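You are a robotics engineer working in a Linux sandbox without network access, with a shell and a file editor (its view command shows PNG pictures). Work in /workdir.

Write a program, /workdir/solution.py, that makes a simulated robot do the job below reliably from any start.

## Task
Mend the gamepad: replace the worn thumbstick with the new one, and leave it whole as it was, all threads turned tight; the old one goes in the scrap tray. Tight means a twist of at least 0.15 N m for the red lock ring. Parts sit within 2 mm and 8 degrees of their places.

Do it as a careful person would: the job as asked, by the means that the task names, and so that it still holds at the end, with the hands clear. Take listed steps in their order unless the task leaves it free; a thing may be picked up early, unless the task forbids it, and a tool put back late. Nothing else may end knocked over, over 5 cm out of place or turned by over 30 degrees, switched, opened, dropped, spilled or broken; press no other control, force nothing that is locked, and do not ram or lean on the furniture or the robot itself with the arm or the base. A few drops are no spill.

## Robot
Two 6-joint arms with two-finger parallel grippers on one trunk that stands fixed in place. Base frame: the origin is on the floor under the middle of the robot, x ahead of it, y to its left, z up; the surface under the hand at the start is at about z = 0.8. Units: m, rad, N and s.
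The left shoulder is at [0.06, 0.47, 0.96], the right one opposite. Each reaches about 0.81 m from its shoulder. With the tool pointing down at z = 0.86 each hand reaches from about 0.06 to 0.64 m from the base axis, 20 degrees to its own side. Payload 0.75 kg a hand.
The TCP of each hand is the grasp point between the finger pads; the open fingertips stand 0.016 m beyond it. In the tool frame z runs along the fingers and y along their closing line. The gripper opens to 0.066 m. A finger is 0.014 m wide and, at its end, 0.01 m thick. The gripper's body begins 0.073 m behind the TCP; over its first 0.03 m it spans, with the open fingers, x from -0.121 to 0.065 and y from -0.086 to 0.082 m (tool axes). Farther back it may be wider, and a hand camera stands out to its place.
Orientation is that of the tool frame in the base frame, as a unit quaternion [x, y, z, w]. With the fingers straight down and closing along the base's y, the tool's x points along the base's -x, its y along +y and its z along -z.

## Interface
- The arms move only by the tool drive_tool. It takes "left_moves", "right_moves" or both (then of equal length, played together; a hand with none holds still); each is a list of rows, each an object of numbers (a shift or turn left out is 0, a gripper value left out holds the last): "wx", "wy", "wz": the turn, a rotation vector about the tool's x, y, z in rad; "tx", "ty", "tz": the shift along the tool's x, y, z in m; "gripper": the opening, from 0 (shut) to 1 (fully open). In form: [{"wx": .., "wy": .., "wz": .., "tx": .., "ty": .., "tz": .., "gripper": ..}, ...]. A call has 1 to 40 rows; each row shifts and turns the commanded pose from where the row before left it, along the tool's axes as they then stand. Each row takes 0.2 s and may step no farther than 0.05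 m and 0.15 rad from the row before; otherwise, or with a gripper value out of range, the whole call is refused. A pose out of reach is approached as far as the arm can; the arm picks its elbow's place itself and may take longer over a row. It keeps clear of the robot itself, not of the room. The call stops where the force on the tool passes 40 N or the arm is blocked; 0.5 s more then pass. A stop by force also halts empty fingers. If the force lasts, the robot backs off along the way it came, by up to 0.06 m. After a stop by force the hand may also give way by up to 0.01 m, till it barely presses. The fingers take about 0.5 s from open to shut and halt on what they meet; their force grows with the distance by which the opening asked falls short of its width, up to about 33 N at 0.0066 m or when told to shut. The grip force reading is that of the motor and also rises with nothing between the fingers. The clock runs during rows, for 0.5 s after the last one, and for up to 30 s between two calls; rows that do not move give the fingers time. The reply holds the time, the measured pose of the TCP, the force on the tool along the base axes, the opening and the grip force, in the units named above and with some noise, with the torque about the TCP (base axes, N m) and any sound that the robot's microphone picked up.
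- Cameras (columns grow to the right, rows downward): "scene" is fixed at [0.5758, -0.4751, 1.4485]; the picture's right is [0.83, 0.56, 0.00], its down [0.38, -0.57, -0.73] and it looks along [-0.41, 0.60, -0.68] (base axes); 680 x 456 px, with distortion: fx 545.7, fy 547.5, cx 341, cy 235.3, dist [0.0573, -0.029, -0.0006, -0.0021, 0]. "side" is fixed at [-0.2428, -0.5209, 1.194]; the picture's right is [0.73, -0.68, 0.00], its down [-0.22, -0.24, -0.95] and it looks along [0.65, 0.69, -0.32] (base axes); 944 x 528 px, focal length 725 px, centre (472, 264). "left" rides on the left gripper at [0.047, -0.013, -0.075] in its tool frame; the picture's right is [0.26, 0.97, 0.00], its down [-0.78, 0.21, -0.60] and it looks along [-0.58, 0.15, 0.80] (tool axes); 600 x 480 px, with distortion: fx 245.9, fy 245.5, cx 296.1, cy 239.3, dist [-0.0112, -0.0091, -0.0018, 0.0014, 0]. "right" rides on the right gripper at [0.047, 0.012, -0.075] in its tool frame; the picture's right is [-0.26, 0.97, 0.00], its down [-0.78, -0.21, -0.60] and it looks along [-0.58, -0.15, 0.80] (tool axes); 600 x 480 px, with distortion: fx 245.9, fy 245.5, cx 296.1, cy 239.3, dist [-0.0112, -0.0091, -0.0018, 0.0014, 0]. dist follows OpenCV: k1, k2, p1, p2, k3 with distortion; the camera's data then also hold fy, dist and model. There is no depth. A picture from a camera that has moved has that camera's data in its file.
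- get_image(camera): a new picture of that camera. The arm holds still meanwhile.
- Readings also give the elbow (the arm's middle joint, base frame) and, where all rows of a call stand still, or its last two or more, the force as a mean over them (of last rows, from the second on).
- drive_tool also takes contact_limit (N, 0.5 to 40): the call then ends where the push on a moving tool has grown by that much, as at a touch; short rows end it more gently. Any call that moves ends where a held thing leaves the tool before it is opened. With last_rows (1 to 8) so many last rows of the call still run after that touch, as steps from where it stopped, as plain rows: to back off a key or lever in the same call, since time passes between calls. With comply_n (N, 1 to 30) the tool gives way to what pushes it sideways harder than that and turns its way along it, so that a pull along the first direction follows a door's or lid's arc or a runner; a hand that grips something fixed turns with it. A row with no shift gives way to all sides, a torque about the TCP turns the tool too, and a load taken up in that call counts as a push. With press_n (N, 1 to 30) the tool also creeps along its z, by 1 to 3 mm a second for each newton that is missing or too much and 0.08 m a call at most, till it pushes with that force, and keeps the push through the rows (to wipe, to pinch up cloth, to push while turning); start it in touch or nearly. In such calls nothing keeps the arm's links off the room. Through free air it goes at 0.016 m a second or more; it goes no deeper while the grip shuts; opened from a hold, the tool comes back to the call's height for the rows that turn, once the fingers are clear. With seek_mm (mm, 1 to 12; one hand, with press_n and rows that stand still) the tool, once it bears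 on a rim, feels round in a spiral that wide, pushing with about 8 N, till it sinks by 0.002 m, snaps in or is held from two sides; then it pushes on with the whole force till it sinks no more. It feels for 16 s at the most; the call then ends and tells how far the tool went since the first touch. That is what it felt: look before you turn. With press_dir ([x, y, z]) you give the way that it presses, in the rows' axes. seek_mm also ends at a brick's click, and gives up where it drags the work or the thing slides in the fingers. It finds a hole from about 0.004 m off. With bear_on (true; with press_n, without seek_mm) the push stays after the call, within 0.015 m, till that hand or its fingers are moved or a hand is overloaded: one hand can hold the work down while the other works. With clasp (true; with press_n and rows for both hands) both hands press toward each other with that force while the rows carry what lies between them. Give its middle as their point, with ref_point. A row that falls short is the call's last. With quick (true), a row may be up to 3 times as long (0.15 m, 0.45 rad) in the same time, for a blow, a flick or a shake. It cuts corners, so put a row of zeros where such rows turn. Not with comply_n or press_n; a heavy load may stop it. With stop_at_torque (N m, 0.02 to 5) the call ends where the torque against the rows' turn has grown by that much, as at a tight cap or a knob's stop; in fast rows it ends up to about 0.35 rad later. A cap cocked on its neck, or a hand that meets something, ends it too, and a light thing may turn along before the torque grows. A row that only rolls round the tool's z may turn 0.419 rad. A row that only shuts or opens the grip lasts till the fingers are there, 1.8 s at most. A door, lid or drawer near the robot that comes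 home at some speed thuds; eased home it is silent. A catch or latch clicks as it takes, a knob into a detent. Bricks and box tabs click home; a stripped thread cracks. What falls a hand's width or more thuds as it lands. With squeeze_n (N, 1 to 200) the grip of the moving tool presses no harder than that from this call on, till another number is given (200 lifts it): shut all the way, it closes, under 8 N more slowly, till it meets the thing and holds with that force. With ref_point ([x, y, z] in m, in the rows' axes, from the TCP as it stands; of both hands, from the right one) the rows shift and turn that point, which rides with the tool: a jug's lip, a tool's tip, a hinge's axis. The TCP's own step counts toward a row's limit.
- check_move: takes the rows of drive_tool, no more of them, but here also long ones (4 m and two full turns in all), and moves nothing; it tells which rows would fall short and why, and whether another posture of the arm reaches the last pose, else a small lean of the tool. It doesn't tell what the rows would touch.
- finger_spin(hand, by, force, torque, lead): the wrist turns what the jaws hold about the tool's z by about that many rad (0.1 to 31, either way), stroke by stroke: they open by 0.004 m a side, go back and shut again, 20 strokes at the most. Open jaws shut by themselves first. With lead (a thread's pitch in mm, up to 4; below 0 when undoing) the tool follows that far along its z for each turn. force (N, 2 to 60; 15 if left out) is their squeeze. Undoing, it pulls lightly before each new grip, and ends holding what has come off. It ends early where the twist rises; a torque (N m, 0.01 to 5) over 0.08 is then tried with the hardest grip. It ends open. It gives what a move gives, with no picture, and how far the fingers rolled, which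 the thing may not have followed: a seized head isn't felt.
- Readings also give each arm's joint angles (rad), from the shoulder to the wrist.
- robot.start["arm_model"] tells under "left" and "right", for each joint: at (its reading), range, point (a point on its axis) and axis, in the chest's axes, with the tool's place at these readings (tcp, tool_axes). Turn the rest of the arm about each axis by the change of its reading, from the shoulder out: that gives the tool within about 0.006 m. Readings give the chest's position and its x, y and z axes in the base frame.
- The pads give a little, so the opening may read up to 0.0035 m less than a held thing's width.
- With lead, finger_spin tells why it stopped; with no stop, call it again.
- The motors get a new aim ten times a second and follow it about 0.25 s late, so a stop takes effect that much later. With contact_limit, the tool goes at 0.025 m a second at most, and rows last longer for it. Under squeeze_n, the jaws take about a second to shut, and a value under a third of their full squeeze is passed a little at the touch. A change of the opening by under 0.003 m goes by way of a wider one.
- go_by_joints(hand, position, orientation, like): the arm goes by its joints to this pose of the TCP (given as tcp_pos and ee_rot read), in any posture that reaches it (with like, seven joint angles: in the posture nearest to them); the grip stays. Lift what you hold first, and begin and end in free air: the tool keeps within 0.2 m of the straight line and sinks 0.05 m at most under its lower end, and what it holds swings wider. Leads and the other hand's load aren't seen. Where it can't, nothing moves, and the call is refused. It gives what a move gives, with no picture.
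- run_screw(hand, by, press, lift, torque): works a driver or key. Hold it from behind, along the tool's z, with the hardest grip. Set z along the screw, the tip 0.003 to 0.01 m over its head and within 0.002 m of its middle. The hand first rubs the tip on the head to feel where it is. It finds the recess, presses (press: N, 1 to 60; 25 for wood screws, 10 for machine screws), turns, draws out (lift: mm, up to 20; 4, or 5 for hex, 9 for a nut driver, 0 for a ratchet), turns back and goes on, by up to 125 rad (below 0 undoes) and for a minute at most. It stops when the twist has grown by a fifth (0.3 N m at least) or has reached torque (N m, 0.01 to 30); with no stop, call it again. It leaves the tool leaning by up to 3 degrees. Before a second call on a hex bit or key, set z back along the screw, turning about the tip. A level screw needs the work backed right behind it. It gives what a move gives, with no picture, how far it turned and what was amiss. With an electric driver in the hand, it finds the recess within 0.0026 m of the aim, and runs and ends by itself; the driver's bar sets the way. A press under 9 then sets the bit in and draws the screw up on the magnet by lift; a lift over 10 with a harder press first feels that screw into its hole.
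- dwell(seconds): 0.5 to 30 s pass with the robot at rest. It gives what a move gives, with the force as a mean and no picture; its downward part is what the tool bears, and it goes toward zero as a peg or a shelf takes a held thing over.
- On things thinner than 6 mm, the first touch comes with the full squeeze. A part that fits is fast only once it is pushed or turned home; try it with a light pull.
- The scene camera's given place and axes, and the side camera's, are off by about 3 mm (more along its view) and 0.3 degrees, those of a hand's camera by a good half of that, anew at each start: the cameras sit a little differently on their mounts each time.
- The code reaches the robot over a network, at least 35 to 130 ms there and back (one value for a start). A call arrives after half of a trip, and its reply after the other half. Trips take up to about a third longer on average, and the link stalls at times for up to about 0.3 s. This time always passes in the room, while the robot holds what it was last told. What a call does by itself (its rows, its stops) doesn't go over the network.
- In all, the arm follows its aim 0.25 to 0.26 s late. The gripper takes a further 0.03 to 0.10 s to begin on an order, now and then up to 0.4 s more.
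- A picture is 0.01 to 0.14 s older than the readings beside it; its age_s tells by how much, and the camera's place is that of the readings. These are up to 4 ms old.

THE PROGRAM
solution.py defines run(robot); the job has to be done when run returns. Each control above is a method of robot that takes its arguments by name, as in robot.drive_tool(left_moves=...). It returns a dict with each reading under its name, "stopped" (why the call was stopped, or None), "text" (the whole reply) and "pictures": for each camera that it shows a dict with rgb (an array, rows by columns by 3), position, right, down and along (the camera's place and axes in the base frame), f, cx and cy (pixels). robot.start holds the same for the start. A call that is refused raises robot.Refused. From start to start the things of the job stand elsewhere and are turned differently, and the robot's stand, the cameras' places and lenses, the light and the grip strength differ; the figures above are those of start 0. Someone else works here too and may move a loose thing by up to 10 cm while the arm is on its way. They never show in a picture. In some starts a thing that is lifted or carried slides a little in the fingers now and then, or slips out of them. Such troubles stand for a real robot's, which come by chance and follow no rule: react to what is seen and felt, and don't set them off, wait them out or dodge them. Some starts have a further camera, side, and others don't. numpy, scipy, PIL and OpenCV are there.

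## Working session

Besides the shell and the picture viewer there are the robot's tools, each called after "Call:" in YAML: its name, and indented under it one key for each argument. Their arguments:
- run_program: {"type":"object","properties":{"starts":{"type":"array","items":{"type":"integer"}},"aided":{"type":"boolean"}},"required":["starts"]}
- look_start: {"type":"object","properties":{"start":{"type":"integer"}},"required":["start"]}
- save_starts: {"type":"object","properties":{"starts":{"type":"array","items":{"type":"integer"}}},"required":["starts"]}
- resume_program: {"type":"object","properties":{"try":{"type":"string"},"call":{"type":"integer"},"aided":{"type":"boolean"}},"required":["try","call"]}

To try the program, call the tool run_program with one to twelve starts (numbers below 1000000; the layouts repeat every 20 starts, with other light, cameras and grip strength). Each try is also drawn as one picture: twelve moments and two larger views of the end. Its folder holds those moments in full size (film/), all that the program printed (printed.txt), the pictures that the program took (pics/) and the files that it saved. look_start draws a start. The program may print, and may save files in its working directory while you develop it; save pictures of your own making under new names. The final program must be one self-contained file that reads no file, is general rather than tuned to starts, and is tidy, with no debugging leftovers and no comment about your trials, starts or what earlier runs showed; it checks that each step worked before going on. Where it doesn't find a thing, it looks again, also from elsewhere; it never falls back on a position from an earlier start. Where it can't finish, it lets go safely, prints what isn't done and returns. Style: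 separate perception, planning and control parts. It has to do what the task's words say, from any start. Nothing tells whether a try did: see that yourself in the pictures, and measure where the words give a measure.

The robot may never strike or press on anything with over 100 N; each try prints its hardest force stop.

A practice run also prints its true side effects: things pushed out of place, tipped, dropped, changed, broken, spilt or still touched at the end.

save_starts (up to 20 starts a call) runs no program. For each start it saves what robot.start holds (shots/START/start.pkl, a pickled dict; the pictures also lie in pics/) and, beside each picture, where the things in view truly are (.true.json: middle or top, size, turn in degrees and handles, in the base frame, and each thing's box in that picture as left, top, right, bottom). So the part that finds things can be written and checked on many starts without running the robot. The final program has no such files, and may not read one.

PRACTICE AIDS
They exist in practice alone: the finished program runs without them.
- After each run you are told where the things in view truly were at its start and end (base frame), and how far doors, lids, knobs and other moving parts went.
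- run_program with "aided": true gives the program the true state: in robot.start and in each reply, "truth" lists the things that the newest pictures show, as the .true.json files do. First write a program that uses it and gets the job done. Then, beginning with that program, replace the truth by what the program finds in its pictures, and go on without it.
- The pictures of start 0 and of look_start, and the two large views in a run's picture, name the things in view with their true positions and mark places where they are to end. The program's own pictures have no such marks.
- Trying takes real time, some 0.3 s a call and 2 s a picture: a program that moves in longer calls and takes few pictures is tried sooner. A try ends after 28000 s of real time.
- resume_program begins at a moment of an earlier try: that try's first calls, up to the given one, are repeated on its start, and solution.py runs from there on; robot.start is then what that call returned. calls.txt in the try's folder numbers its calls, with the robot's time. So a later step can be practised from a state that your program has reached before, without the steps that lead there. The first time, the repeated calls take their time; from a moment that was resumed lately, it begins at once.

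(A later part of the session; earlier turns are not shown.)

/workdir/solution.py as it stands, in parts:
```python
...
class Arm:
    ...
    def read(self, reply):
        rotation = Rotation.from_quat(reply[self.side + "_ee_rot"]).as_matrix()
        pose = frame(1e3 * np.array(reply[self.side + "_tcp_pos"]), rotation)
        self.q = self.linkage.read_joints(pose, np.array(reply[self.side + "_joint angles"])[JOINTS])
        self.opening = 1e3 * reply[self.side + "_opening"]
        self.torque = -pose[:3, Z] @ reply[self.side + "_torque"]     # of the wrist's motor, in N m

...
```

View /workdir/pics/b.png

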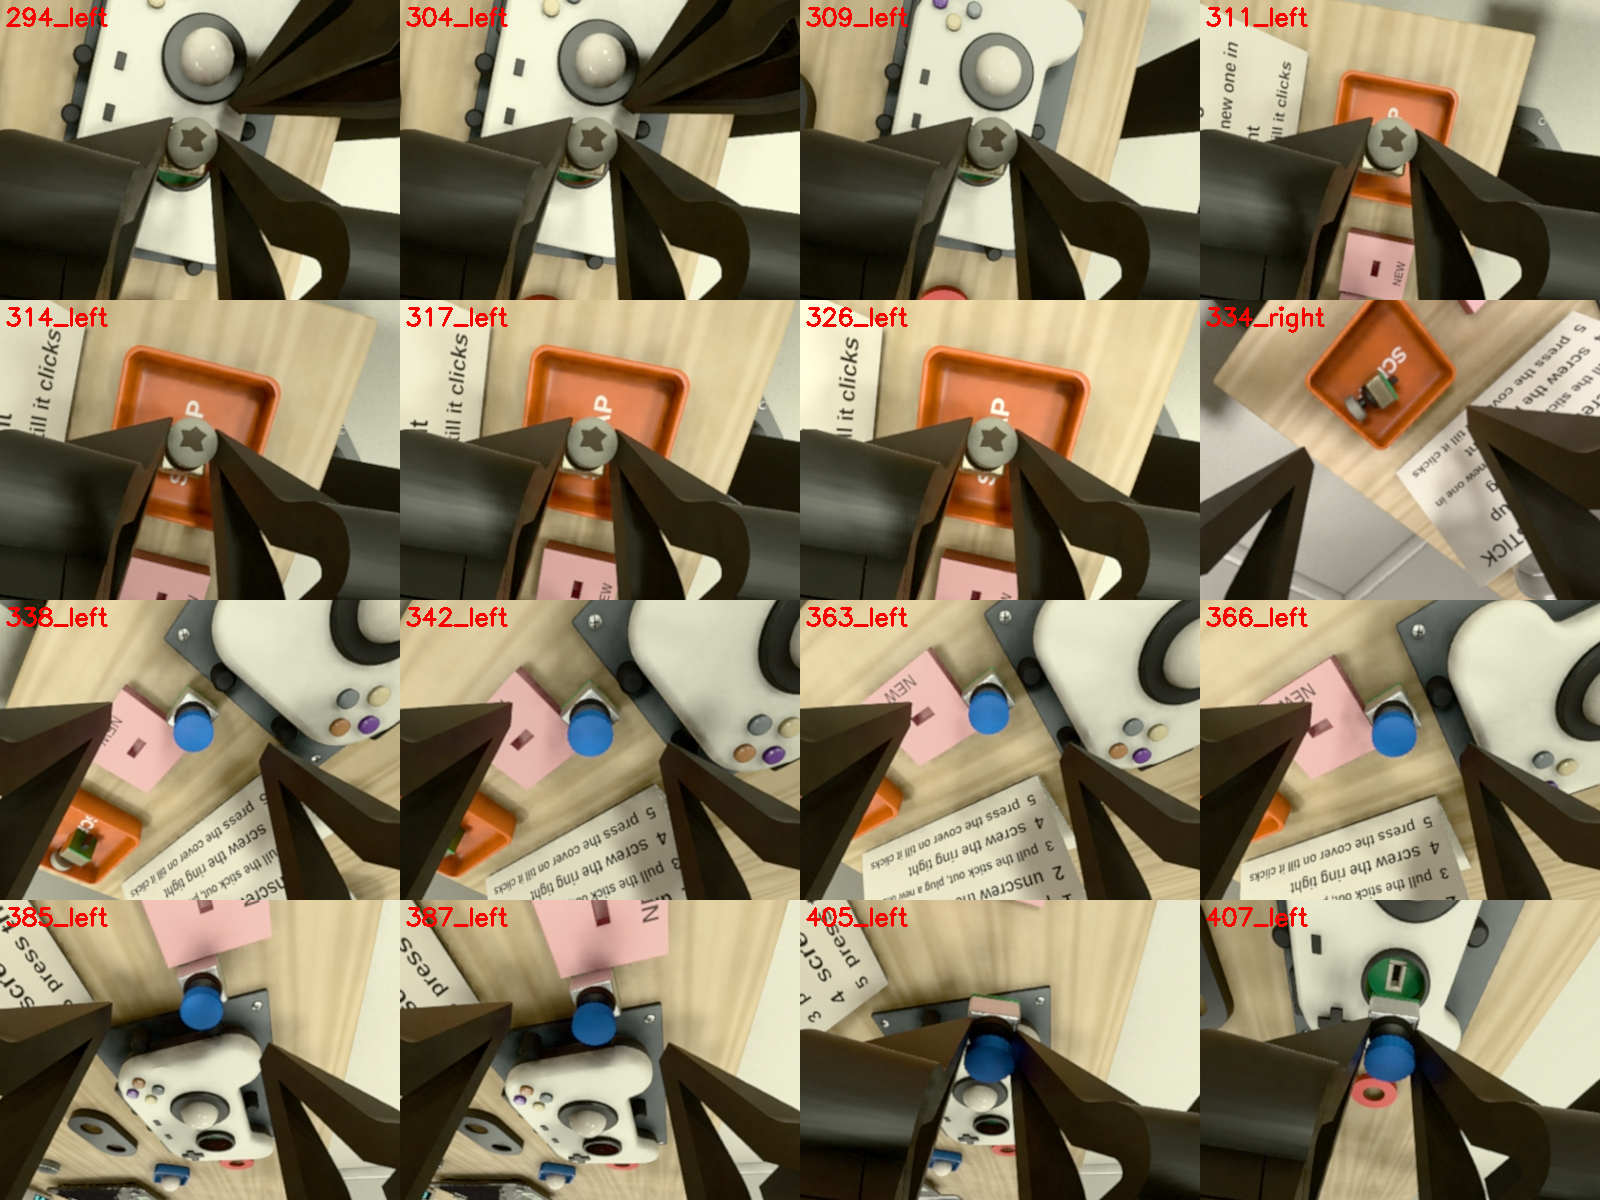

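```bash
cd /workdir; cat > /tmp/t2.py <<'EOF'
import cv2,numpy as np,glob,sys
T=[]
for s,idx in ((315,[19,20,21,22]),(315,list(range(84,92))),(319,[0,0,0,0]),):
    F=sorted(glob.glob(f'/workdir/runs/057_start{s}/pics/*.png'))
    if s==319: idx=list(range(50,58))
    for i in idx:
        f=F[i]; T.append(cv2.putText((255*(cv2.resize(cv2.imread(f),(400,320))/255.)**0.75).astype(np.uint8).copy(),f'{s} '+f.split('/')[-1][:-4],(5,25),0,0.8,(0,0,255),2))
cv2.imwrite('/workdir/pics/b.png',np.vstack([np.hstack(T[i:i+4]) for i in range(0,len(T),4)]))
EOF
python /tmp/t2.py
```

```text
(no output)
```

View /workdir/pics/b.png

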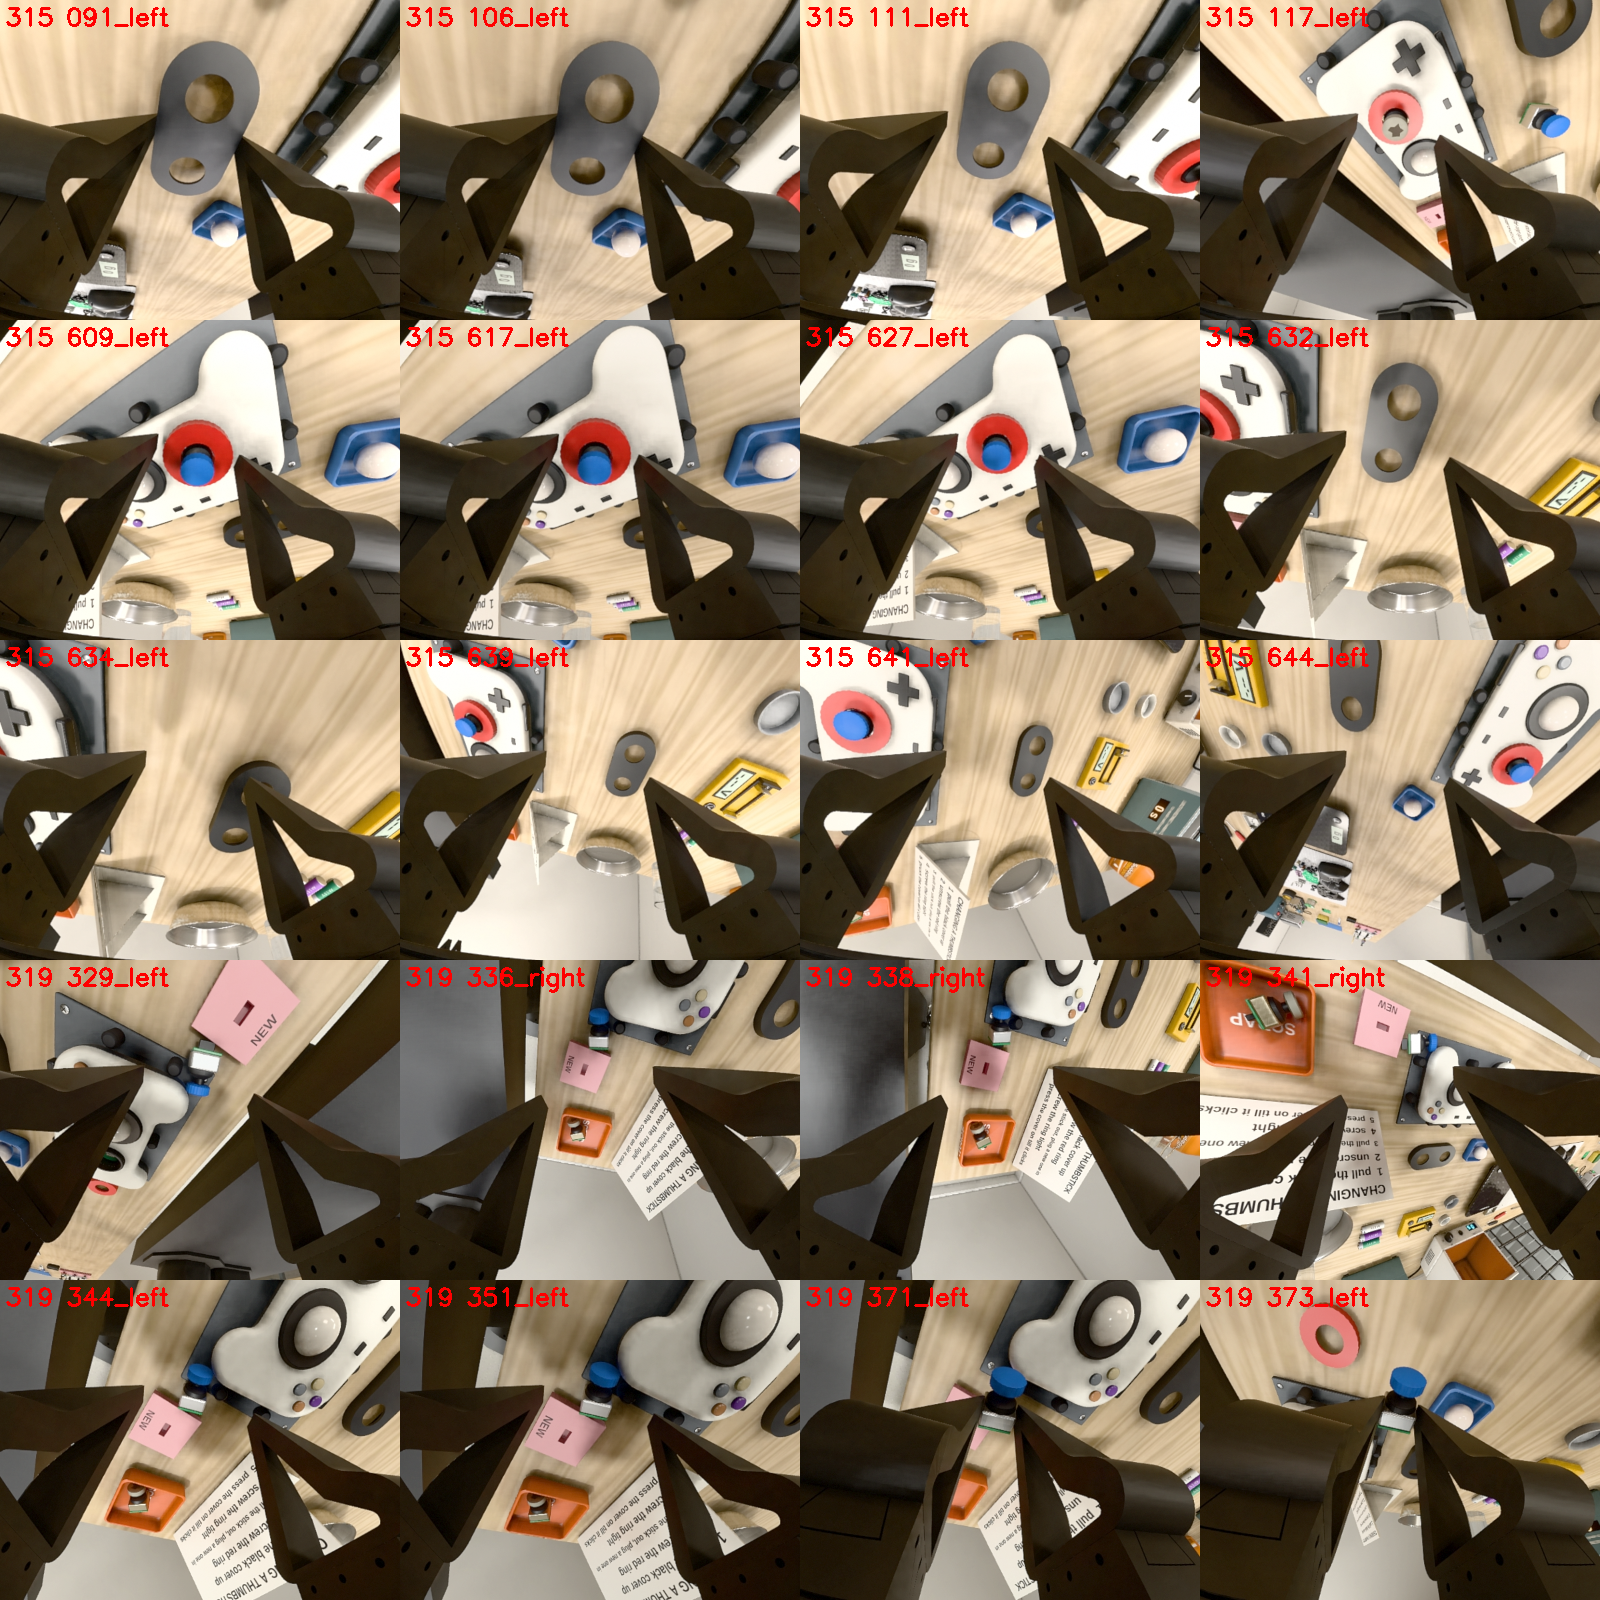

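```bash
cd /workdir; cmp solution.py dev/final_057.py && echo same; wc -l solution.py; python -c "import ast;ast.parse(open('solution.py').read());print('parses')"; grep -n -i -E "open\(|pickle|truth|np\.load|imread|imwrite|trial|start [0-9]" solution.py | head -20; ls
```

```text
same
2184 solution.py
parses
dev
pics
runs
shots
solution.py
src
src_040
src_041
src_042
src_044
src_045
src_046
src_047
src_048
src_049
src_051
src_057
src_bak1
src_bak2
src_bak3
src_bak4
src_bak5
src_pre45
start0
```

```bash
cd /workdir; sed -n 1,140p solution.py
```

```text
"""Replaces the worn thumbstick of a gamepad.

The parts of this file, each built on those before it:

    Geometry        poses as 4 x 4 matrices
    Shapes          the things and the fingers as coloured convex solids
    Perception      finding those shapes in pictures and fitting their outlines
    Planning        the arms' kinematics, the grips and the free room on the table
    Control         moving the soft arms and the grippers
    Keeping track   what is known of the table, and the looking that keeps it true
    Skills          picking, placing, pulling, pressing and screwing
    The job         its steps, their checks and what is done when one fails

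Lengths are in mm and angles in rad. The world frame lies on the table under the middle of
the gamepad's cover, wherever that is found, with y toward the thumbstick.
"""
from collections import namedtuple
from contextlib import suppress
from itertools import islice, product

import cv2
import numpy as np
from numpy.linalg import inv, norm
from scipy import ndimage
from scipy.optimize import least_squares
from scipy.spatial import ConvexHull, cKDTree
from scipy.spatial.transform import Rotation


class Trouble(Exception):
    """A step did not go as planned; the text says what was seen or felt."""


class Stopped(Trouble):
    """The robot ended a move early."""


class Awkward(Trouble):
    """A thing can't be brought to its place as it lies, or as it is held."""


# ======================================================================================
# Geometry
# ======================================================================================

X, Y, Z = 0, 1, 2
UP = np.array([0.0, 0.0, 1.0])
DEG, TURN = np.pi / 180, 2 * np.pi


def frame(position=(0, 0, 0), rotation=np.eye(3)):
    """A pose as a 4 x 4 matrix; stacks of positions or rotations give stacks of poses."""
    position, rotation = np.asarray(position, float), np.asarray(rotation, float)
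    pose = np.zeros(np.broadcast_shapes(position.shape[:-1], rotation.shape[:-2]) + (4, 4))
    pose[..., :3, :3], pose[..., :3, 3], pose[..., 3, 3] = rotation, position, 1
    return pose


def turn(axis, angle):
    """A turn about one coordinate axis."""
    pose = frame(np.zeros(np.shape(angle) + (3,)))
    i, j = (axis + 1) % 3, (axis + 2) % 3
    pose[..., i, i] = pose[..., j, j] = np.cos(angle)
    pose[..., j, i], pose[..., i, j] = np.sin(angle), -np.sin(angle)
    return pose


def twist(step):
    """The pose given by a shift and a rotation vector."""
    return frame(step[:3], Rotation.from_rotvec(step[3:6]).as_matrix())


def untwist(pose):
    return np.r_[pose[:3, 3], Rotation.from_matrix(pose[:3, :3]).as_rotvec()]


def from_axes(position_m, axes):
    """A pose from a position in metres and three rounded axes."""
    return frame(1e3 * np.array(position_m), Rotation.from_matrix(np.transpose(axes)).as_matrix())


def place(pose, points):
    """Points of a pose's own frame, given in the frame that the pose stands in."""
    points = np.asarray(points, float)
    origin = pose[..., :3, 3] if points.ndim == 1 or pose.ndim == 2 else pose[..., None, :3, 3]
    return points @ np.swapaxes(pose[..., :3, :3], -1, -2) + origin


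def raised(pose, height):
    return frame(height * UP) @ pose


def backed(pose, distance):
    """A tool pose drawn back along its fingers."""
    return pose @ frame(-distance * UP)


def heading(pose):
    return np.arctan2(pose[..., 1, 0], pose[..., 0, 0])


def slant(pose):
    """The angle between a pose's z and straight up."""
    return np.arccos(np.clip(pose[..., 2, 2], -1, 1))


def wrapped(angle, period=TURN):
    return (angle + period / 2) % period - period / 2


def lattice(*axes):
    return np.stack(np.meshgrid(*axes, indexing="ij"), -1)


def circle(count):
    return np.arange(count) * TURN / count


# ======================================================================================
# Shapes of the things
# ======================================================================================

WOOD, WHITE, DARK, BLACK = (175, 150, 115), (205, 205, 200), (52, 52, 55), (30, 28, 28)
RED, ORANGE, PINK = (190, 35, 30), (215, 90, 45), (220, 145, 150)
GREEN, BLUE, GREY, METAL = (25, 110, 60), (30, 90, 175), (135, 130, 120), (165, 155, 135)
SHADE = (115, 110, 98)
UNKNOWN = (np.nan,) * 3

PAD_TOP = 31.1            # the shell, on which the cover sits
WELL = (0.0, 26.0)        # the axis of the thumbstick's well
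WELL_RIM = 35.85
HANDLES = [(-27, 61, PAD_TOP), (-27, -61, PAD_TOP)]       # bare shell beside the cover
WAIST = [(-18, 1, PAD_TOP)]                               # bare shell under the cover
STICK_SEAT, RING_SEAT = 16.0, 31.4
STICK_HEIGHT, RING_HEIGHT, COVER_HEIGHT = 40.0, 8.2, 10.9
RING_RADIUS, COVER_RADIUS, CAP_RADIUS = 22.3, 25.84, 9.42
STICK_WIDTH, RIM_WIDTH = 19.5, 14.0       # between the fingers; a rim is that round a hole of the ring or the cover
SHEET = 2.0               # the top plates of the ring and the cover
BLOCK_HEIGHT, TRAY_HEIGHT, TRAY_FLOOR = 12.0, 22.0, 4.0
OVER = turn(Y, np.pi)     # turns a thing upside down
```

```bash
cd /workdir; wc -l src/*.py; cat src/g_*.py
```

```text
   116 src/a_geometry.py
   219 src/b_shapes.py
   363 src/c_perception.py
   294 src/d_planning.py
   400 src/e_control.py
   217 src/f_bench.py
   430 src/g_skills.py
   160 src/h_job.py
  2199 total
# ======================================================================================
# Skills: what the hands can do, guided by their cameras
# ======================================================================================

# How a thing is brought down: the heights over its place at which it enters something narrow, how
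# closely it is lined up there, the height it is steered to, and the one under which it has arrived.
Descent = namedtuple("Descent", "gates within aim arrived")
ONTO_TABLE = Descent((10.0,), 2.0, -10.0, 13.0)
HOVER = 2.7
DITHER = place(turn(Z, 2.4 * np.arange(10)), (1, 0, 0)) * np.r_[0, 0, np.linspace(0.9, 1.9, 8)][:, None]    # a spiral
ACROSS = np.array([np.pi, -np.pi]) / 2        # the spins with which the fingers close along a thing's x
STICK_LEANS = (0, 15, 30, 45, 55, 75, 90, 105, 120)
CAP_GRIPS = leaning_grips(STICK_WIDTH, circle(4), STICK_LEANS[:5], 36.0, 8.0, 0.0)
BODY_GRIPS = leaning_grips(STICK_WIDTH, circle(4), STICK_LEANS, 17.0, 0.0, 0.0, lift=3.7)     # clear of the well's rim
ROUGH_GRIPS = joined(BODY_GRIPS, leaning_grips(STICK_WIDTH, circle(4), STICK_LEANS, 14.5, 0.0, 0.2),
                     leaning_grips(STICK_WIDTH, circle(4), STICK_LEANS, 12.0, -2.0, 0.4),
                     leaning_grips(STICK_WIDTH, circle(8), STICK_LEANS, 36.5, 3.0, 1.0))
SEATED_COVER_GRIPS = upright_grips(2 * COVER_RADIUS, ACROSS, 4.5)
COVER_GRIPS = joined(SEATED_COVER_GRIPS, leaning_grips(2 * COVER_RADIUS, ACROSS, (20, 38), 7.5, 3.0, 2.0))
OVERTURNED_COVER_GRIPS = from_beneath(COVER_GRIPS, COVER_HEIGHT)
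COVER_RIM_GRIPS = rim_grips([turn(Z, end) @ frame((*WELL, 0)) @ turn(Z, way * DEG)
                             for end in circle(2) for way in range(-90, 91, 45)], COVER_RADIUS, COVER_HEIGHT)
RING_GRIPS = joined(upright_grips(2 * RING_RADIUS, circle(12), 3.0),
                    leaning_grips(2 * RING_RADIUS, circle(12), (20, 38), 5.8, 2.5, 2.0))
OVERTURNED_RING_GRIPS = from_beneath(RING_GRIPS, RING_HEIGHT)
RING_RIM_GRIPS = rim_grips(turn(Z, circle(12)), RING_RADIUS, RING_HEIGHT)
STROKE = 96 * DEG         # as far as the fingers can go round the ring without meeting the trackball's retainer
RING_SPARE = 8.0
THREAD_TURNS = 2.1
TIGHT = 0.25              # N m, with a margin over what is asked


class Skills:
    def __init__(self, bench):
        self.bench, self.rig, self.pad, self.ring = bench, bench.rig, bench.pad, bench.ring
        self.wound, self.resisting = THREAD_TURNS, False      # the ring's turns on its thread, and whether it ran up
        self.shunned = []                                     # poses of a hand that were blocked or gave no view

    @property
    def worker(self):
        """The arm that does what needs an upright hand over the thumbstick's well."""
        return self.bench.nearest(place(self.pad.pose, (*WELL, 0)))

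    def overturned(self, thing):
        """Whether the cover or the ring lies upside down, or was picked up so."""
        arm = self.rig.holder(thing)
        return thing.hollow and slant(DOWN @ arm.held if arm else thing.pose) > np.pi / 2

    def grips(self, thing, to_seat=False):
        """The sets of grips for a thing: to set it in, to take it off its seat, or else just to move it."""
        if self.overturned(thing) and not to_seat:
            return OVERTURNED_RING_GRIPS if thing is self.ring else OVERTURNED_COVER_GRIPS
        if thing is self.ring:
            setting, taking, moving = [RING_GRIPS], [RING_GRIPS], [RING_GRIPS, RING_RIM_GRIPS]
        elif thing is self.bench.cover:
            setting, taking, moving = [COVER_GRIPS], [SEATED_COVER_GRIPS], [COVER_GRIPS, COVER_RIM_GRIPS]
        else:
            setting, taking, moving = [seen_from_aside(BODY_GRIPS)], [CAP_GRIPS], [ROUGH_GRIPS]
        return setting if to_seat else taking if self.bench.rests_at_seat(thing) else moving

    # ---- picking up

    def plan(self, thing, places, costs, surcharges, to_seat=False):
        """The arm, the set of grips and the number in it that best suit where a thing is and where it may go.

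        surcharges holds for each arm a further cost of its grips. Only to move a thing aside may the
        fingers brush others.
        """
        least_bend, offers = FIRM_BEND if to_seat else LEAST_BEND, []
        resting = raised(thing.pose, max(0, -place(thing.pose, thing.points)[:, Z].min()))
        self.bench.furnish(thing)
        for (arm, surcharge), grips in product(surcharges.items(), self.grips(thing, to_seat)):
            takes, opening = resting @ grips.poses, grips.width + SPARE
            own = arm.rating(takes, opening, -2 if self.bench.rests_at_seat(thing) else 0)
            if not to_seat:
                own = np.minimum(own, 6 + arm.rating(takes, opening, -4))
            own += grips.costs + surcharge + 5 * repeats(takes, self.shunned)
            for number in np.argsort(own)[:min(10, np.isfinite(own).sum())]:
                puts = places @ grips.poses[number]
                cost = arm.cheapest(puts, costs + own[number], takes[number], opening, -2, least_bend, alone=True)[0]
                offers.append((cost + arm.detour(takes[number], arm.pose), arm, grips, number))
        self.bench.furnish()
        cost, arm, grips, number = min(offers, key=lambda offer: offer[0], default=(np.inf, None, None, None))
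        if np.isinf(cost):
            raise Awkward(f"no hand can take the {thing.name} to its place")
        trace("note", "plan", thing.name, arm.side, cost, grips.width, thing.pose @ grips.poses[number])
        return arm, grips, number

    def take_hold(self, arm, thing, pose, width, spare=SPARE):
        """Brings the open fingers down to a pose about a thing, looking twice on the way, and shuts them."""
        watched, grip = self.pad if self.bench.rests_at_seat(thing) else thing, inv(thing.pose) @ pose
        arm.set_opening(FULL_OPENING if watched is thing else width + spare)
        arm.travel(arm.above(pose, 35))
        self.bench.sight(arm, watched)
        arm.settle(raised(thing.pose @ grip, 22), 1.5)
        self.bench.sight(arm, watched)
        pose = thing.pose @ grip
        arm.set_opening(width + spare)
        arm.settle(raised(pose, 12), 1.0)
        if not arm.steer(pose) and arm.miss(pose)[Z] < -2:
            self.shunned.append(pose)
            arm.rise()
            raise Awkward(f"something is in the way of the fingers at the {thing.name}")
        self.close_on(arm, thing, pose, width)

    @staticmethod
    def close_on(arm, thing, pose, width):
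        """Shuts the fingers at a pose; a thing that they span gives way along their closing line."""
        arm.settle(pose, 0.8, 2)
        arm.grip(thing, width)
        if width > RIM_WIDTH:
            arm.held[Y, 3] -= place(arm.held, thing.middle)[Y]
        trace("truth", thing.name)

    def fetch(self, thing, places, costs, to_seat=False):
        """The arm that holds a thing, after picking it up if need be."""
        arm = self.rig.holder(thing)
        if arm is None:
            arm, grips, number = self.plan(thing, places, costs, dict.fromkeys(self.rig.arms, 0.0), to_seat)
            self.rig.other(arm).park()
            self.take_hold(arm, thing, thing.pose @ grips.poses[number], grips.width)
            self.bench.furnish()
            arm.line(raised(arm.pose, 20), pace=3)
            arm.rise()
        return arm

    def draw_out(self, arm, clear):
        """Lifts the held part off its seat, and on until it is so high; tells whether it left the gamepad behind."""
        part, start, pad_at_rest = arm.thing, arm.pose, self.pad.pose

        def measure():
            self.bench.sight(arm, self.pad)
            trace("note", "drawn", self.bench.offset(part)[1], "pad lifted", (self.pad.pose - pad_at_rest)[Z, 3])
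            drawn, lifted = self.bench.offset(part)[1], (self.pad.pose - pad_at_rest)[Z, 3]
            return drawn, lifted > 2.5 + max(0, drawn) / 3

        def over_seat(level):
            return frame(place(self.pad.pose @ part.seat, level * UP), part.pose[:3, :3]) @ inv(arm.held)

        part.pose = arm.pose @ arm.held
        loosened = raised(start, np.clip(7.5 - self.bench.offset(part)[1], 2, 7))
        for pull in (1, 10, 14):
            arm.line(loosened, force=pull, pace=2)
            height, pad_lifted = measure()
            if height > 5.5 or pad_lifted:
                break
        for _ in range(4):
            if 5 < height < clear - 2 and not pad_lifted:
                arm.settle(over_seat(height), 0.6, 2)
                arm.steer(over_seat(clear), way=1)
                height, pad_lifted = measure()
        if height < clear - 2 or pad_lifted:
            arm.line(start, force=0, pace=2)
            self.pad.pose = pad_at_rest
            return False
        self.bench.furnish()
        return True

    def help_for(self, puller, part, stances):
        """For each grip on a part, the costs of the stances in which the other hand could hold the gamepad down."""
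        helper, grips = self.rig.other(puller), self.grips(part)[0]
        takes, poses = part.pose @ grips.poses, self.pad.pose @ stances
        costs = helper.effort(raised(poses, -15)) / 2 + 5 * repeats(poses, self.shunned)
        within = np.isfinite(costs)
        table = np.full((len(takes), len(poses)), np.inf)
        if within.any():
            costs[within] += helper.tightness(poses[within], 0, -4, alone=True)
            for row, take in zip(table, takes):
                if np.isfinite(puller.effort(take)):
                    near = crowding(take, grips.width + SPARE, poses[within], 12 - self.rig.leeway)
                    row[within] = costs[within] + near
        return table

    def hold_down(self, arm, stance):
        """Leans on the gamepad's shell with the shut fingers."""
        trace("note", "hold", arm.side, stance)
        arm.set_opening(FULL_OPENING)
        arm.travel(arm.above(self.pad.pose @ stance))
        try:
            self.bench.sight(arm, self.pad)
        except Trouble:
            self.shunned.append(self.pad.pose @ stance)
            raise
        arm.set_opening(0)
        arm.press(self.pad.pose @ stance, 12)

    def pull_off(self, part, hold_points, places, costs, clear):
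        """One hand holds the gamepad down while the other pulls a part out of it."""
        self.bench.furnish()
        stances = holding_stances(hold_points)
        helps = {arm: self.help_for(arm, part, stances) for arm in self.rig.arms}
        puller, grips, number = self.plan(part, places, costs, {arm: table.min(1) for arm, table in helps.items()})
        helper = self.rig.other(puller)
        puller.park()
        self.hold_down(helper, stances[helps[puller][number].argmin()])
        try:
            self.take_hold(puller, part, part.pose @ grips.poses[number], grips.width)
            if not self.draw_out(puller, clear):
                puller.release()
                raise Trouble(f"the {part.name} did not come free")
        finally:
            helper.line(raised(backed(helper.pose, 12), 8), pace=4)
            helper.line(raised(backed(helper.pose, 50), 10))
            helper.park()
        puller.rise()

    # ---- putting down

    def line_up(self, arm, goal, gate, within, watched):
        """Hovers over a gate, looking and correcting until the held thing would pass it.

        A part that stays under the gate and lifts the gamepad has caught there, so it is not raised any further.
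        """
        pad_at_rest = self.pad.pose
        for _ in range(5):
            arm.settle(frame(HOVER * arm.arc) @ goal(gate), within, pace=6)
            self.bench.sight(arm, *watched)
            if arm.miss(goal(gate))[Z] > 1 and (self.pad.pose - pad_at_rest)[Z, 3] > 1:
                trace("note", "PAD LIFTED")
                self.pad.pose = pad_at_rest
                break
            trace("note", "aside", arm.aside(goal(gate)), arm.miss(goal(gate))[Z])
            if norm(arm.aside(goal(gate))) < 1.2 * within:
                break
        trace("truth", arm.thing.name)

    def put(self, arm, base, places, costs, descent):
        """Brings the held thing down at the best of some places, given on a base or else on the table."""
        watched, shift, height = [base] if base else [], np.zeros(3), np.inf

        def goal(level):
            return frame(shift + level * UP) @ (base.pose if base else np.eye(4)) @ places @ inv(arm.held)

        self.bench.sight(arm)
        self.bench.furnish()
        if not base:    # fingers that stand out under the thing meet the table before it does
            drops = np.clip(-place(goal(0), hand_points(arm.opening + SPARE))[..., Z].min(-1), 0, 12)
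            places, costs = frame(drops[:, None] * UP) @ places, costs + drops / 4
        places = places[arm.choose(goal(descent.arrived if base else 1.0), costs, arm.opening + SPARE, -2)]
        arm.travel(arm.above(goal(0), descent.gates[0] + 13))
        self.bench.sight(arm, *watched)
        for shift in DITHER:
            for gate, below in zip(descent.gates, [gate + HOVER for gate in descent.gates[1:]] + [descent.aim]):
                if gate < height + 3 and -arm.miss(goal(0))[Z] > descent.arrived:
                    self.line_up(arm, goal, gate, descent.within, watched)
                    if not arm.steer(frame(-2 * arm.arc) @ goal(gate), by_shoulder=True):
                        break
                if not arm.steer(goal(below)):
                    break
            self.bench.sight(arm, *watched)
            height = -arm.miss(goal(0))[Z]
            trace("note", "put", arm.thing.name, "height", height, arm.miss(goal(0)))
            trace("truth", arm.thing.name)
            if height < descent.arrived:
                return
        raise Awkward(f"the {arm.thing.name} stuck {height:.0f} mm over its place")

    @staticmethod
    def let_go(arm, lift=22):
        arm.release()
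        arm.line(raised(arm.pose, lift), pace=6)

    def table_places(self, thing):
        """Free places on the table, with costs that tell how well the thing could get from there to its seat."""
        self.bench.furnish(thing)
        places, costs = self.rig.room.free_places(thing)
        grips = self.grips(thing, to_seat=True)[0]
        opening = grips.width + SPARE
        seats, onward = raised(self.pad.pose @ thing.seat, 7) @ turn(Z, circle(4)), np.full(len(places), 12.0)
        for arm, (grip, cost) in product(self.rig.arms, zip(grips.poses, grips.costs)):
            at_seat = cost + arm.rating(seats @ grip, opening, -2, FIRM_BEND).min()
            open_ = onward > at_seat + 0.2
            at_place = arm.rating(places[open_] @ grip, opening, 2, ceiling=onward[open_] - at_seat)
            onward[open_] = np.minimum(onward[open_], at_seat + at_place)
        toppling = (slant(places) < 0.1) * (len(thing.rests) > 1)
        return places, costs + onward / 2 + toppling

    def righting_places(self, thing):
        """Places for an overturned thing: on edge or, failing that, flat again where it can be taken for tipping."""
        places, costs = self.table_places(thing)
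        best, grips = np.argsort(costs)[:150], self.grips(thing)[0]
        on_edge, lift_costs = tipping_places(thing, places[best])
        flat, onward = places @ frame(thing.middle) @ OVER @ frame(-thing.middle), np.full(len(places), 8.0)
        for arm, grip in product(self.rig.arms, grips.poses):
            onward = np.minimum(onward, arm.rating(flat @ grip, grips.width + SPARE, 2, ceiling=onward))
        return (np.concatenate([on_edge.reshape(-1, 4, 4), flat]),
                np.r_[(costs[best, None] + lift_costs).ravel(), costs + 12 + onward])

    def set_aside(self, thing):
        """Lays a thing on a free part of the table; the cover and the ring the right way up."""
        righting = self.overturned(thing)
        places, costs = self.righting_places(thing) if righting else self.table_places(thing)
        arm = self.fetch(thing, places, costs)
        self.put(arm, None, places, costs, ONTO_TABLE)
        self.let_go(arm)
        if righting:
            arm.rise()
            self.bench.seek(thing)
        else:
            self.bench.sight(arm, thing)
        self.bench.furnish()
        trace("truth", thing.name)
        arm.rise()
        if self.overturned(thing):
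            raise Trouble(f"the {thing.name} lies upside down")

    def set_in(self, part, spins, descent):
        """Brings a part down on its seat, turned by one of spins(held), and lets go of it there."""
        try:
            seats = raised(self.pad.pose @ part.seat @ turn(Z, spins(np.eye(4))), descent.arrived)
            arm = self.fetch(part, seats, 0.0, to_seat=True)
            self.put(arm, self.pad, part.seat @ turn(Z, spins(arm.held)), 0.0, descent)
        except Awkward:
            for arm in self.rig.arms:
                arm.rise()
            self.set_aside(part)
            raise
        self.let_go(arm, 28)
        self.inspect(arm, part)
        self.bench.furnish()
        arm.rise()
        if not self.bench.rests_at_seat(part):
            raise Trouble(f"the {part.name} did not stay on its seat")

    def inspect(self, arm, part):
        self.bench.sight(arm, self.pad, part)
        trace("note", "offset", *self.bench.offset(part))
        trace("truth", part.name)

    def push_home(self, part, point, force):
        """Presses on a point of a part with the shut fingers; returns its height over its seat, as felt and seen."""
        arm = self.worker
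        self.rig.other(arm).park()
        stances = turn(Z, heading(self.pad.pose) + ACROSS) @ DOWN @ frame(-FINGERTIP)
        stance = stances[arm.choose(frame(place(part.pose, point) + 25 * UP) @ stances, 0.0, 0)]
        arm.set_opening(FULL_OPENING)
        arm.travel(arm.above(frame(place(part.pose, point)) @ stance, 20))
        self.inspect(arm, part)
        arm.set_opening(0)
        arm.press(frame(place(part.pose, point)) @ stance, force)
        part.pose = raised(part.pose, place(arm.pose, FINGERTIP)[Z] - place(part.pose, point)[Z])
        felt = self.bench.offset(part)[1]
        trace("note", "pressed", *self.bench.offset(part))
        arm.line(raised(arm.pose, 20))
        arm.set_opening(FULL_OPENING)
        self.inspect(arm, part)
        arm.rise()
        return (felt + self.bench.offset(part)[1]) / 2

    def click_in(self, part, point, home):
        """Presses on a part, again and harder if it is nearly home; tells whether it has clicked into its seat.

        A click may go unheard, so a part also counts as home if the harder push leaves it under that height.
        """
        for force in (16, 24):
            height = self.push_home(part, point, force)
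            if height < 1.5 if self.rig.latched else height > 4:
                break
        if self.rig.latched and height > 3:
            raise Trouble(f"the {part.name} has clicked, but stands {height:.0f} mm proud")
        return self.rig.latched or height < home

    # ---- turning

    def turning_grip(self, part, spins, tip_height, angle):
        """Of some upright grips over a part's seat, the one from which the wrist has most room to turn by an angle."""
        poses = self.pad.pose @ part.seat @ upright_grips(0, spins, tip_height).poses
        return poses[abs(self.worker.wrist_at(poses) + angle / 2).argmin()]

    def quarter_turn(self, stick):
        """Turns a stick that stands in the well by its cap, till its next side faces the way that this one should."""
        arm = self.worker
        angle = np.pi / 2 + wrapped(heading(inv(self.pad.pose) @ stick.pose), np.pi / 2)
        self.rig.other(arm).park()
        grip = self.turning_grip(stick, circle(4), self.bench.offset(stick)[1] + 30, angle)
        self.take_hold(arm, stick, grip, STICK_WIDTH)
        arm.roll(angle)
        self.let_go(arm, 25)
        self.inspect(arm, stick)
        arm.rise()

    def grip_ring(self, angle):
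        """Takes hold of the seated ring where a stroke by an angle begins."""
        def start():
            return self.turning_grip(self.ring, ACROSS + angle / 2, 3.5, angle)

        arm = self.worker
        if norm((start() - arm.pose)[:3, 3]) > 8:
            self.rig.other(arm).park()
            self.take_hold(arm, self.ring, start(), RING_GRIPS.width, RING_SPARE)
        else:
            arm.steer(start(), way=1, by_shoulder=True)
            arm.roll(arm.wrist_at(start()) - arm.wrist)
            self.inspect(arm, self.ring)
            self.close_on(arm, self.ring, start(), RING_GRIPS.width)
        return arm

    def unscrew(self):
        """Undoes the ring until it must be free, then tries after each stroke whether it lifts off."""
        self.wound, self.resisting = np.clip(self.wound, 0, THREAD_TURNS), False
        while self.wound > -1.5:
            arm = self.grip_ring(-STROKE)
            self.wound -= STROKE / TURN
            free = self.wound < -0.35
            arm.roll(-STROKE, force=2.0 * free)
            if free and self.draw_out(arm, 23):
                return arm.rise()
            arm.release(RING_SPARE)
        raise Trouble("the lock ring does not come off")

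    def screw_on(self):
        """Turns the ring clockwise until it resists, then tries its twist with a fresh grip.

        Tells whether it is tight and home: a ring that resists before it has had its turns is cocked.
        """
        arm, tight = self.worker, False
        while not tight and self.wound < THREAD_TURNS + 2.2:
            start = self.grip_ring(STROKE).wrist
            if self.resisting:
                tight = self.resisting = arm.wring(TIGHT)
            else:
                self.resisting = not arm.rolls_freely(STROKE, -3.0)
            self.wound += (arm.wrist - start) / TURN
            trace("note", "wound", self.wound)
            trace("truth", self.ring.name)
            arm.release(RING_SPARE)
        arm.line(raised(arm.pose, 20), pace=6)
        self.inspect(arm, self.ring)
        arm.rise()
        return tight and self.wound > THREAD_TURNS - 0.3 and self.bench.offset(self.ring)[1] < 1.5
```

```bash
cd /workdir; cat src/h_*.py; ls runs | tail -30
```

```text
# ======================================================================================
# The job
# ======================================================================================

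STICK_DESCENT = Descent((12.4,), 0.5, 3.5, 9.0)           # the board enters the well
RING_DESCENT = Descent((18.4, 4.5), 0.6, 1.0, 4.0)        # the ring passes the stick's cap, then the well's wall
COVER_DESCENT = Descent((16.0, 8.5), 0.7, 0.0, 5.0)       # the cover passes the stick's cap, then the ring
INTO_TRAY = Descent((9.0,), 2.5, -3.0, 8.0)
TRIES = 9


class Job:
    """The steps of the repair card. Each goes on from whatever state an earlier try of it has left."""

    def __init__(self, robot):
        self.rig = Rig(robot)
        self.bench = bench = Bench(self.rig)
        self.hands = Skills(bench)
        self.pad, self.cover, self.ring, self.worn, self.new = bench.pad, bench.cover, bench.ring, bench.worn, bench.new

    def lay_aside(self, part):
        if self.rig.holder(part) or part.pose[Z, 3] > 8 or slant(part.pose) > 8 * DEG:
            self.hands.set_aside(part)

    def remove_cover(self):
        self.bench.unmount(self.cover)
        if self.bench.rests_at_seat(self.cover):
            self.hands.pull_off(self.cover, HANDLES, *self.hands.table_places(self.cover), 20)
        self.lay_aside(self.cover)

    def remove_ring(self):
        self.bench.unmount(self.ring)
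        if self.bench.rests_at_seat(self.ring):
            self.hands.unscrew()
        self.lay_aside(self.ring)

    def scrap_worn_stick(self):
        worn, tray = self.worn, self.bench.tray
        places, costs = tray_places(worn)
        in_tray = raised(tray.pose @ places, INTO_TRAY.arrived)
        self.bench.unmount(worn)
        if self.bench.rests_at_seat(worn):
            self.hands.pull_off(worn, WAIST + HANDLES[:1], in_tray, costs, 22)
        if not worn.lost:
            try:
                arm = self.hands.fetch(worn, in_tray, costs)
                self.hands.put(arm, tray, places, costs, INTO_TRAY)
            except Awkward:
                self.hands.set_aside(worn)
                raise
            self.hands.let_go(arm, 45)
            worn.lost = True
        if not self.bench.tray_is_filled():
            self.bench.seek(worn)
            raise Trouble("the worn thumbstick is not in the tray")
        self.bench.loose.remove(worn)

    def plug_in_new_stick(self):
        """Which way the plug lies can't be seen from above: a stick that won't go in is given a quarter turn."""
        if not (self.rig.latched or self.bench.rests_at_seat(self.new)):
            self.hands.set_in(self.new, lambda held: circle(4), STICK_DESCENT)
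        for number in range(4):
            if number:
                self.hands.quarter_turn(self.new)
            if self.hands.click_in(self.new, STICK_HEIGHT * UP, home=2.8):
                return self.bench.mount(self.new)
        self.hands.set_aside(self.new)
        raise Trouble("the new thumbstick does not go into its socket")

    def screw_ring_tight(self):
        if not self.bench.rests_at_seat(self.ring):
            self.hands.wound = 0.0
            self.hands.set_in(self.ring, lambda held: ACROSS - heading(inv(held)), RING_DESCENT)
        if not self.hands.screw_on():
            self.hands.unscrew()
            raise Trouble("the lock ring did not run down its thread")
        self.bench.mount(self.ring)

    def press_cover_on(self):
        if not (self.rig.latched or self.bench.rests_at_seat(self.cover)):
            self.hands.set_in(self.cover, lambda held: np.zeros(1), COVER_DESCENT)
        if self.hands.click_in(self.cover, np.array([0, 2, COVER_HEIGHT]), home=0.7):
            return self.bench.mount(self.cover)
        if self.bench.offset(self.cover)[1] > 1.5:
            self.hands.set_aside(self.cover)
        raise Trouble("the cover did not click home")

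    # ---- the whole

    def free_hands(self):
        """After trouble: opens the hands, unless they carry something through the air, and lifts them."""
        for arm in self.rig.arms:
            thing = arm.thing
            if arm.parked and not thing:
                continue
            arm.relax()
            if thing:
                thing.pose, thing.lost = arm.pose @ arm.held, arm.slipped
            if not thing or thing.lost or self.bench.is_at_seat(thing):
                arm.release(RING_SPARE)
                self.bench.furnish()
            arm.rise()

    def find_lost(self):
        for thing in (self.pad, self.bench.tray, self.cover, self.ring, self.new):
            if thing.lost and thing not in self.bench.mounted:
                self.bench.seek(thing)

    def attempt(self, step):
        """Tries a step until it has worked; tells whether it has."""
        for number in range(TRIES):
            self.rig.leeway = np.clip(number - 1, 0, 4)
            try:
                if number:
                    self.free_hands()
                if step != self.bench.look_round:
                    self.find_lost()
                step()
                return True
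            except Trouble as trouble:
                print(f"{title(step)}: {trouble}")
                trace("note", "TROUBLE", trouble)
        return False

    def leave(self):
        """Lays down whatever the hands still carry and takes them out of the way."""
        for arm in self.rig.arms:
            with suppress(Trouble):
                if arm.thing:
                    self.hands.set_aside(arm.thing)
            with suppress(Trouble):
                if arm.thing:
                    arm.steer(raised(arm.pose, -200))
                    arm.release()
                arm.rise()
                arm.park()

    def run(self):
        steps = [self.bench.look_round, self.remove_cover, self.remove_ring, self.scrap_worn_stick,
                 self.plug_in_new_stick, self.screw_ring_tight, self.press_cover_on]
        while steps:
            trace("stage", steps[0].__name__)
            if not self.attempt(steps[0]):
                with suppress(Trouble):
                    self.free_hands()
                break
            steps.pop(0)
        trace("stage", "end")
        self.leave()
        print("Not done: " + ", ".join(map(title, steps)) + "." if steps else "The gamepad is mended.")


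def title(step):
    return step.__name__.replace("_", " ")


def run(robot):
    job = Job(robot)
    trace("job", job)
    job.run()
051_start310
051_start311
052_start301
052_start302
052_start303
052_start304
052_start305
052_start306
052_start307
052_start308
052_start309
052_start310
052_start311
052_start312
053_start307
054_start307
055_start310
056_start306
057_start313
057_start314
057_start315
057_start316
057_start317
057_start318
057_start319
057_start320
057_start321
057_start322
057_start323
057_start324
```

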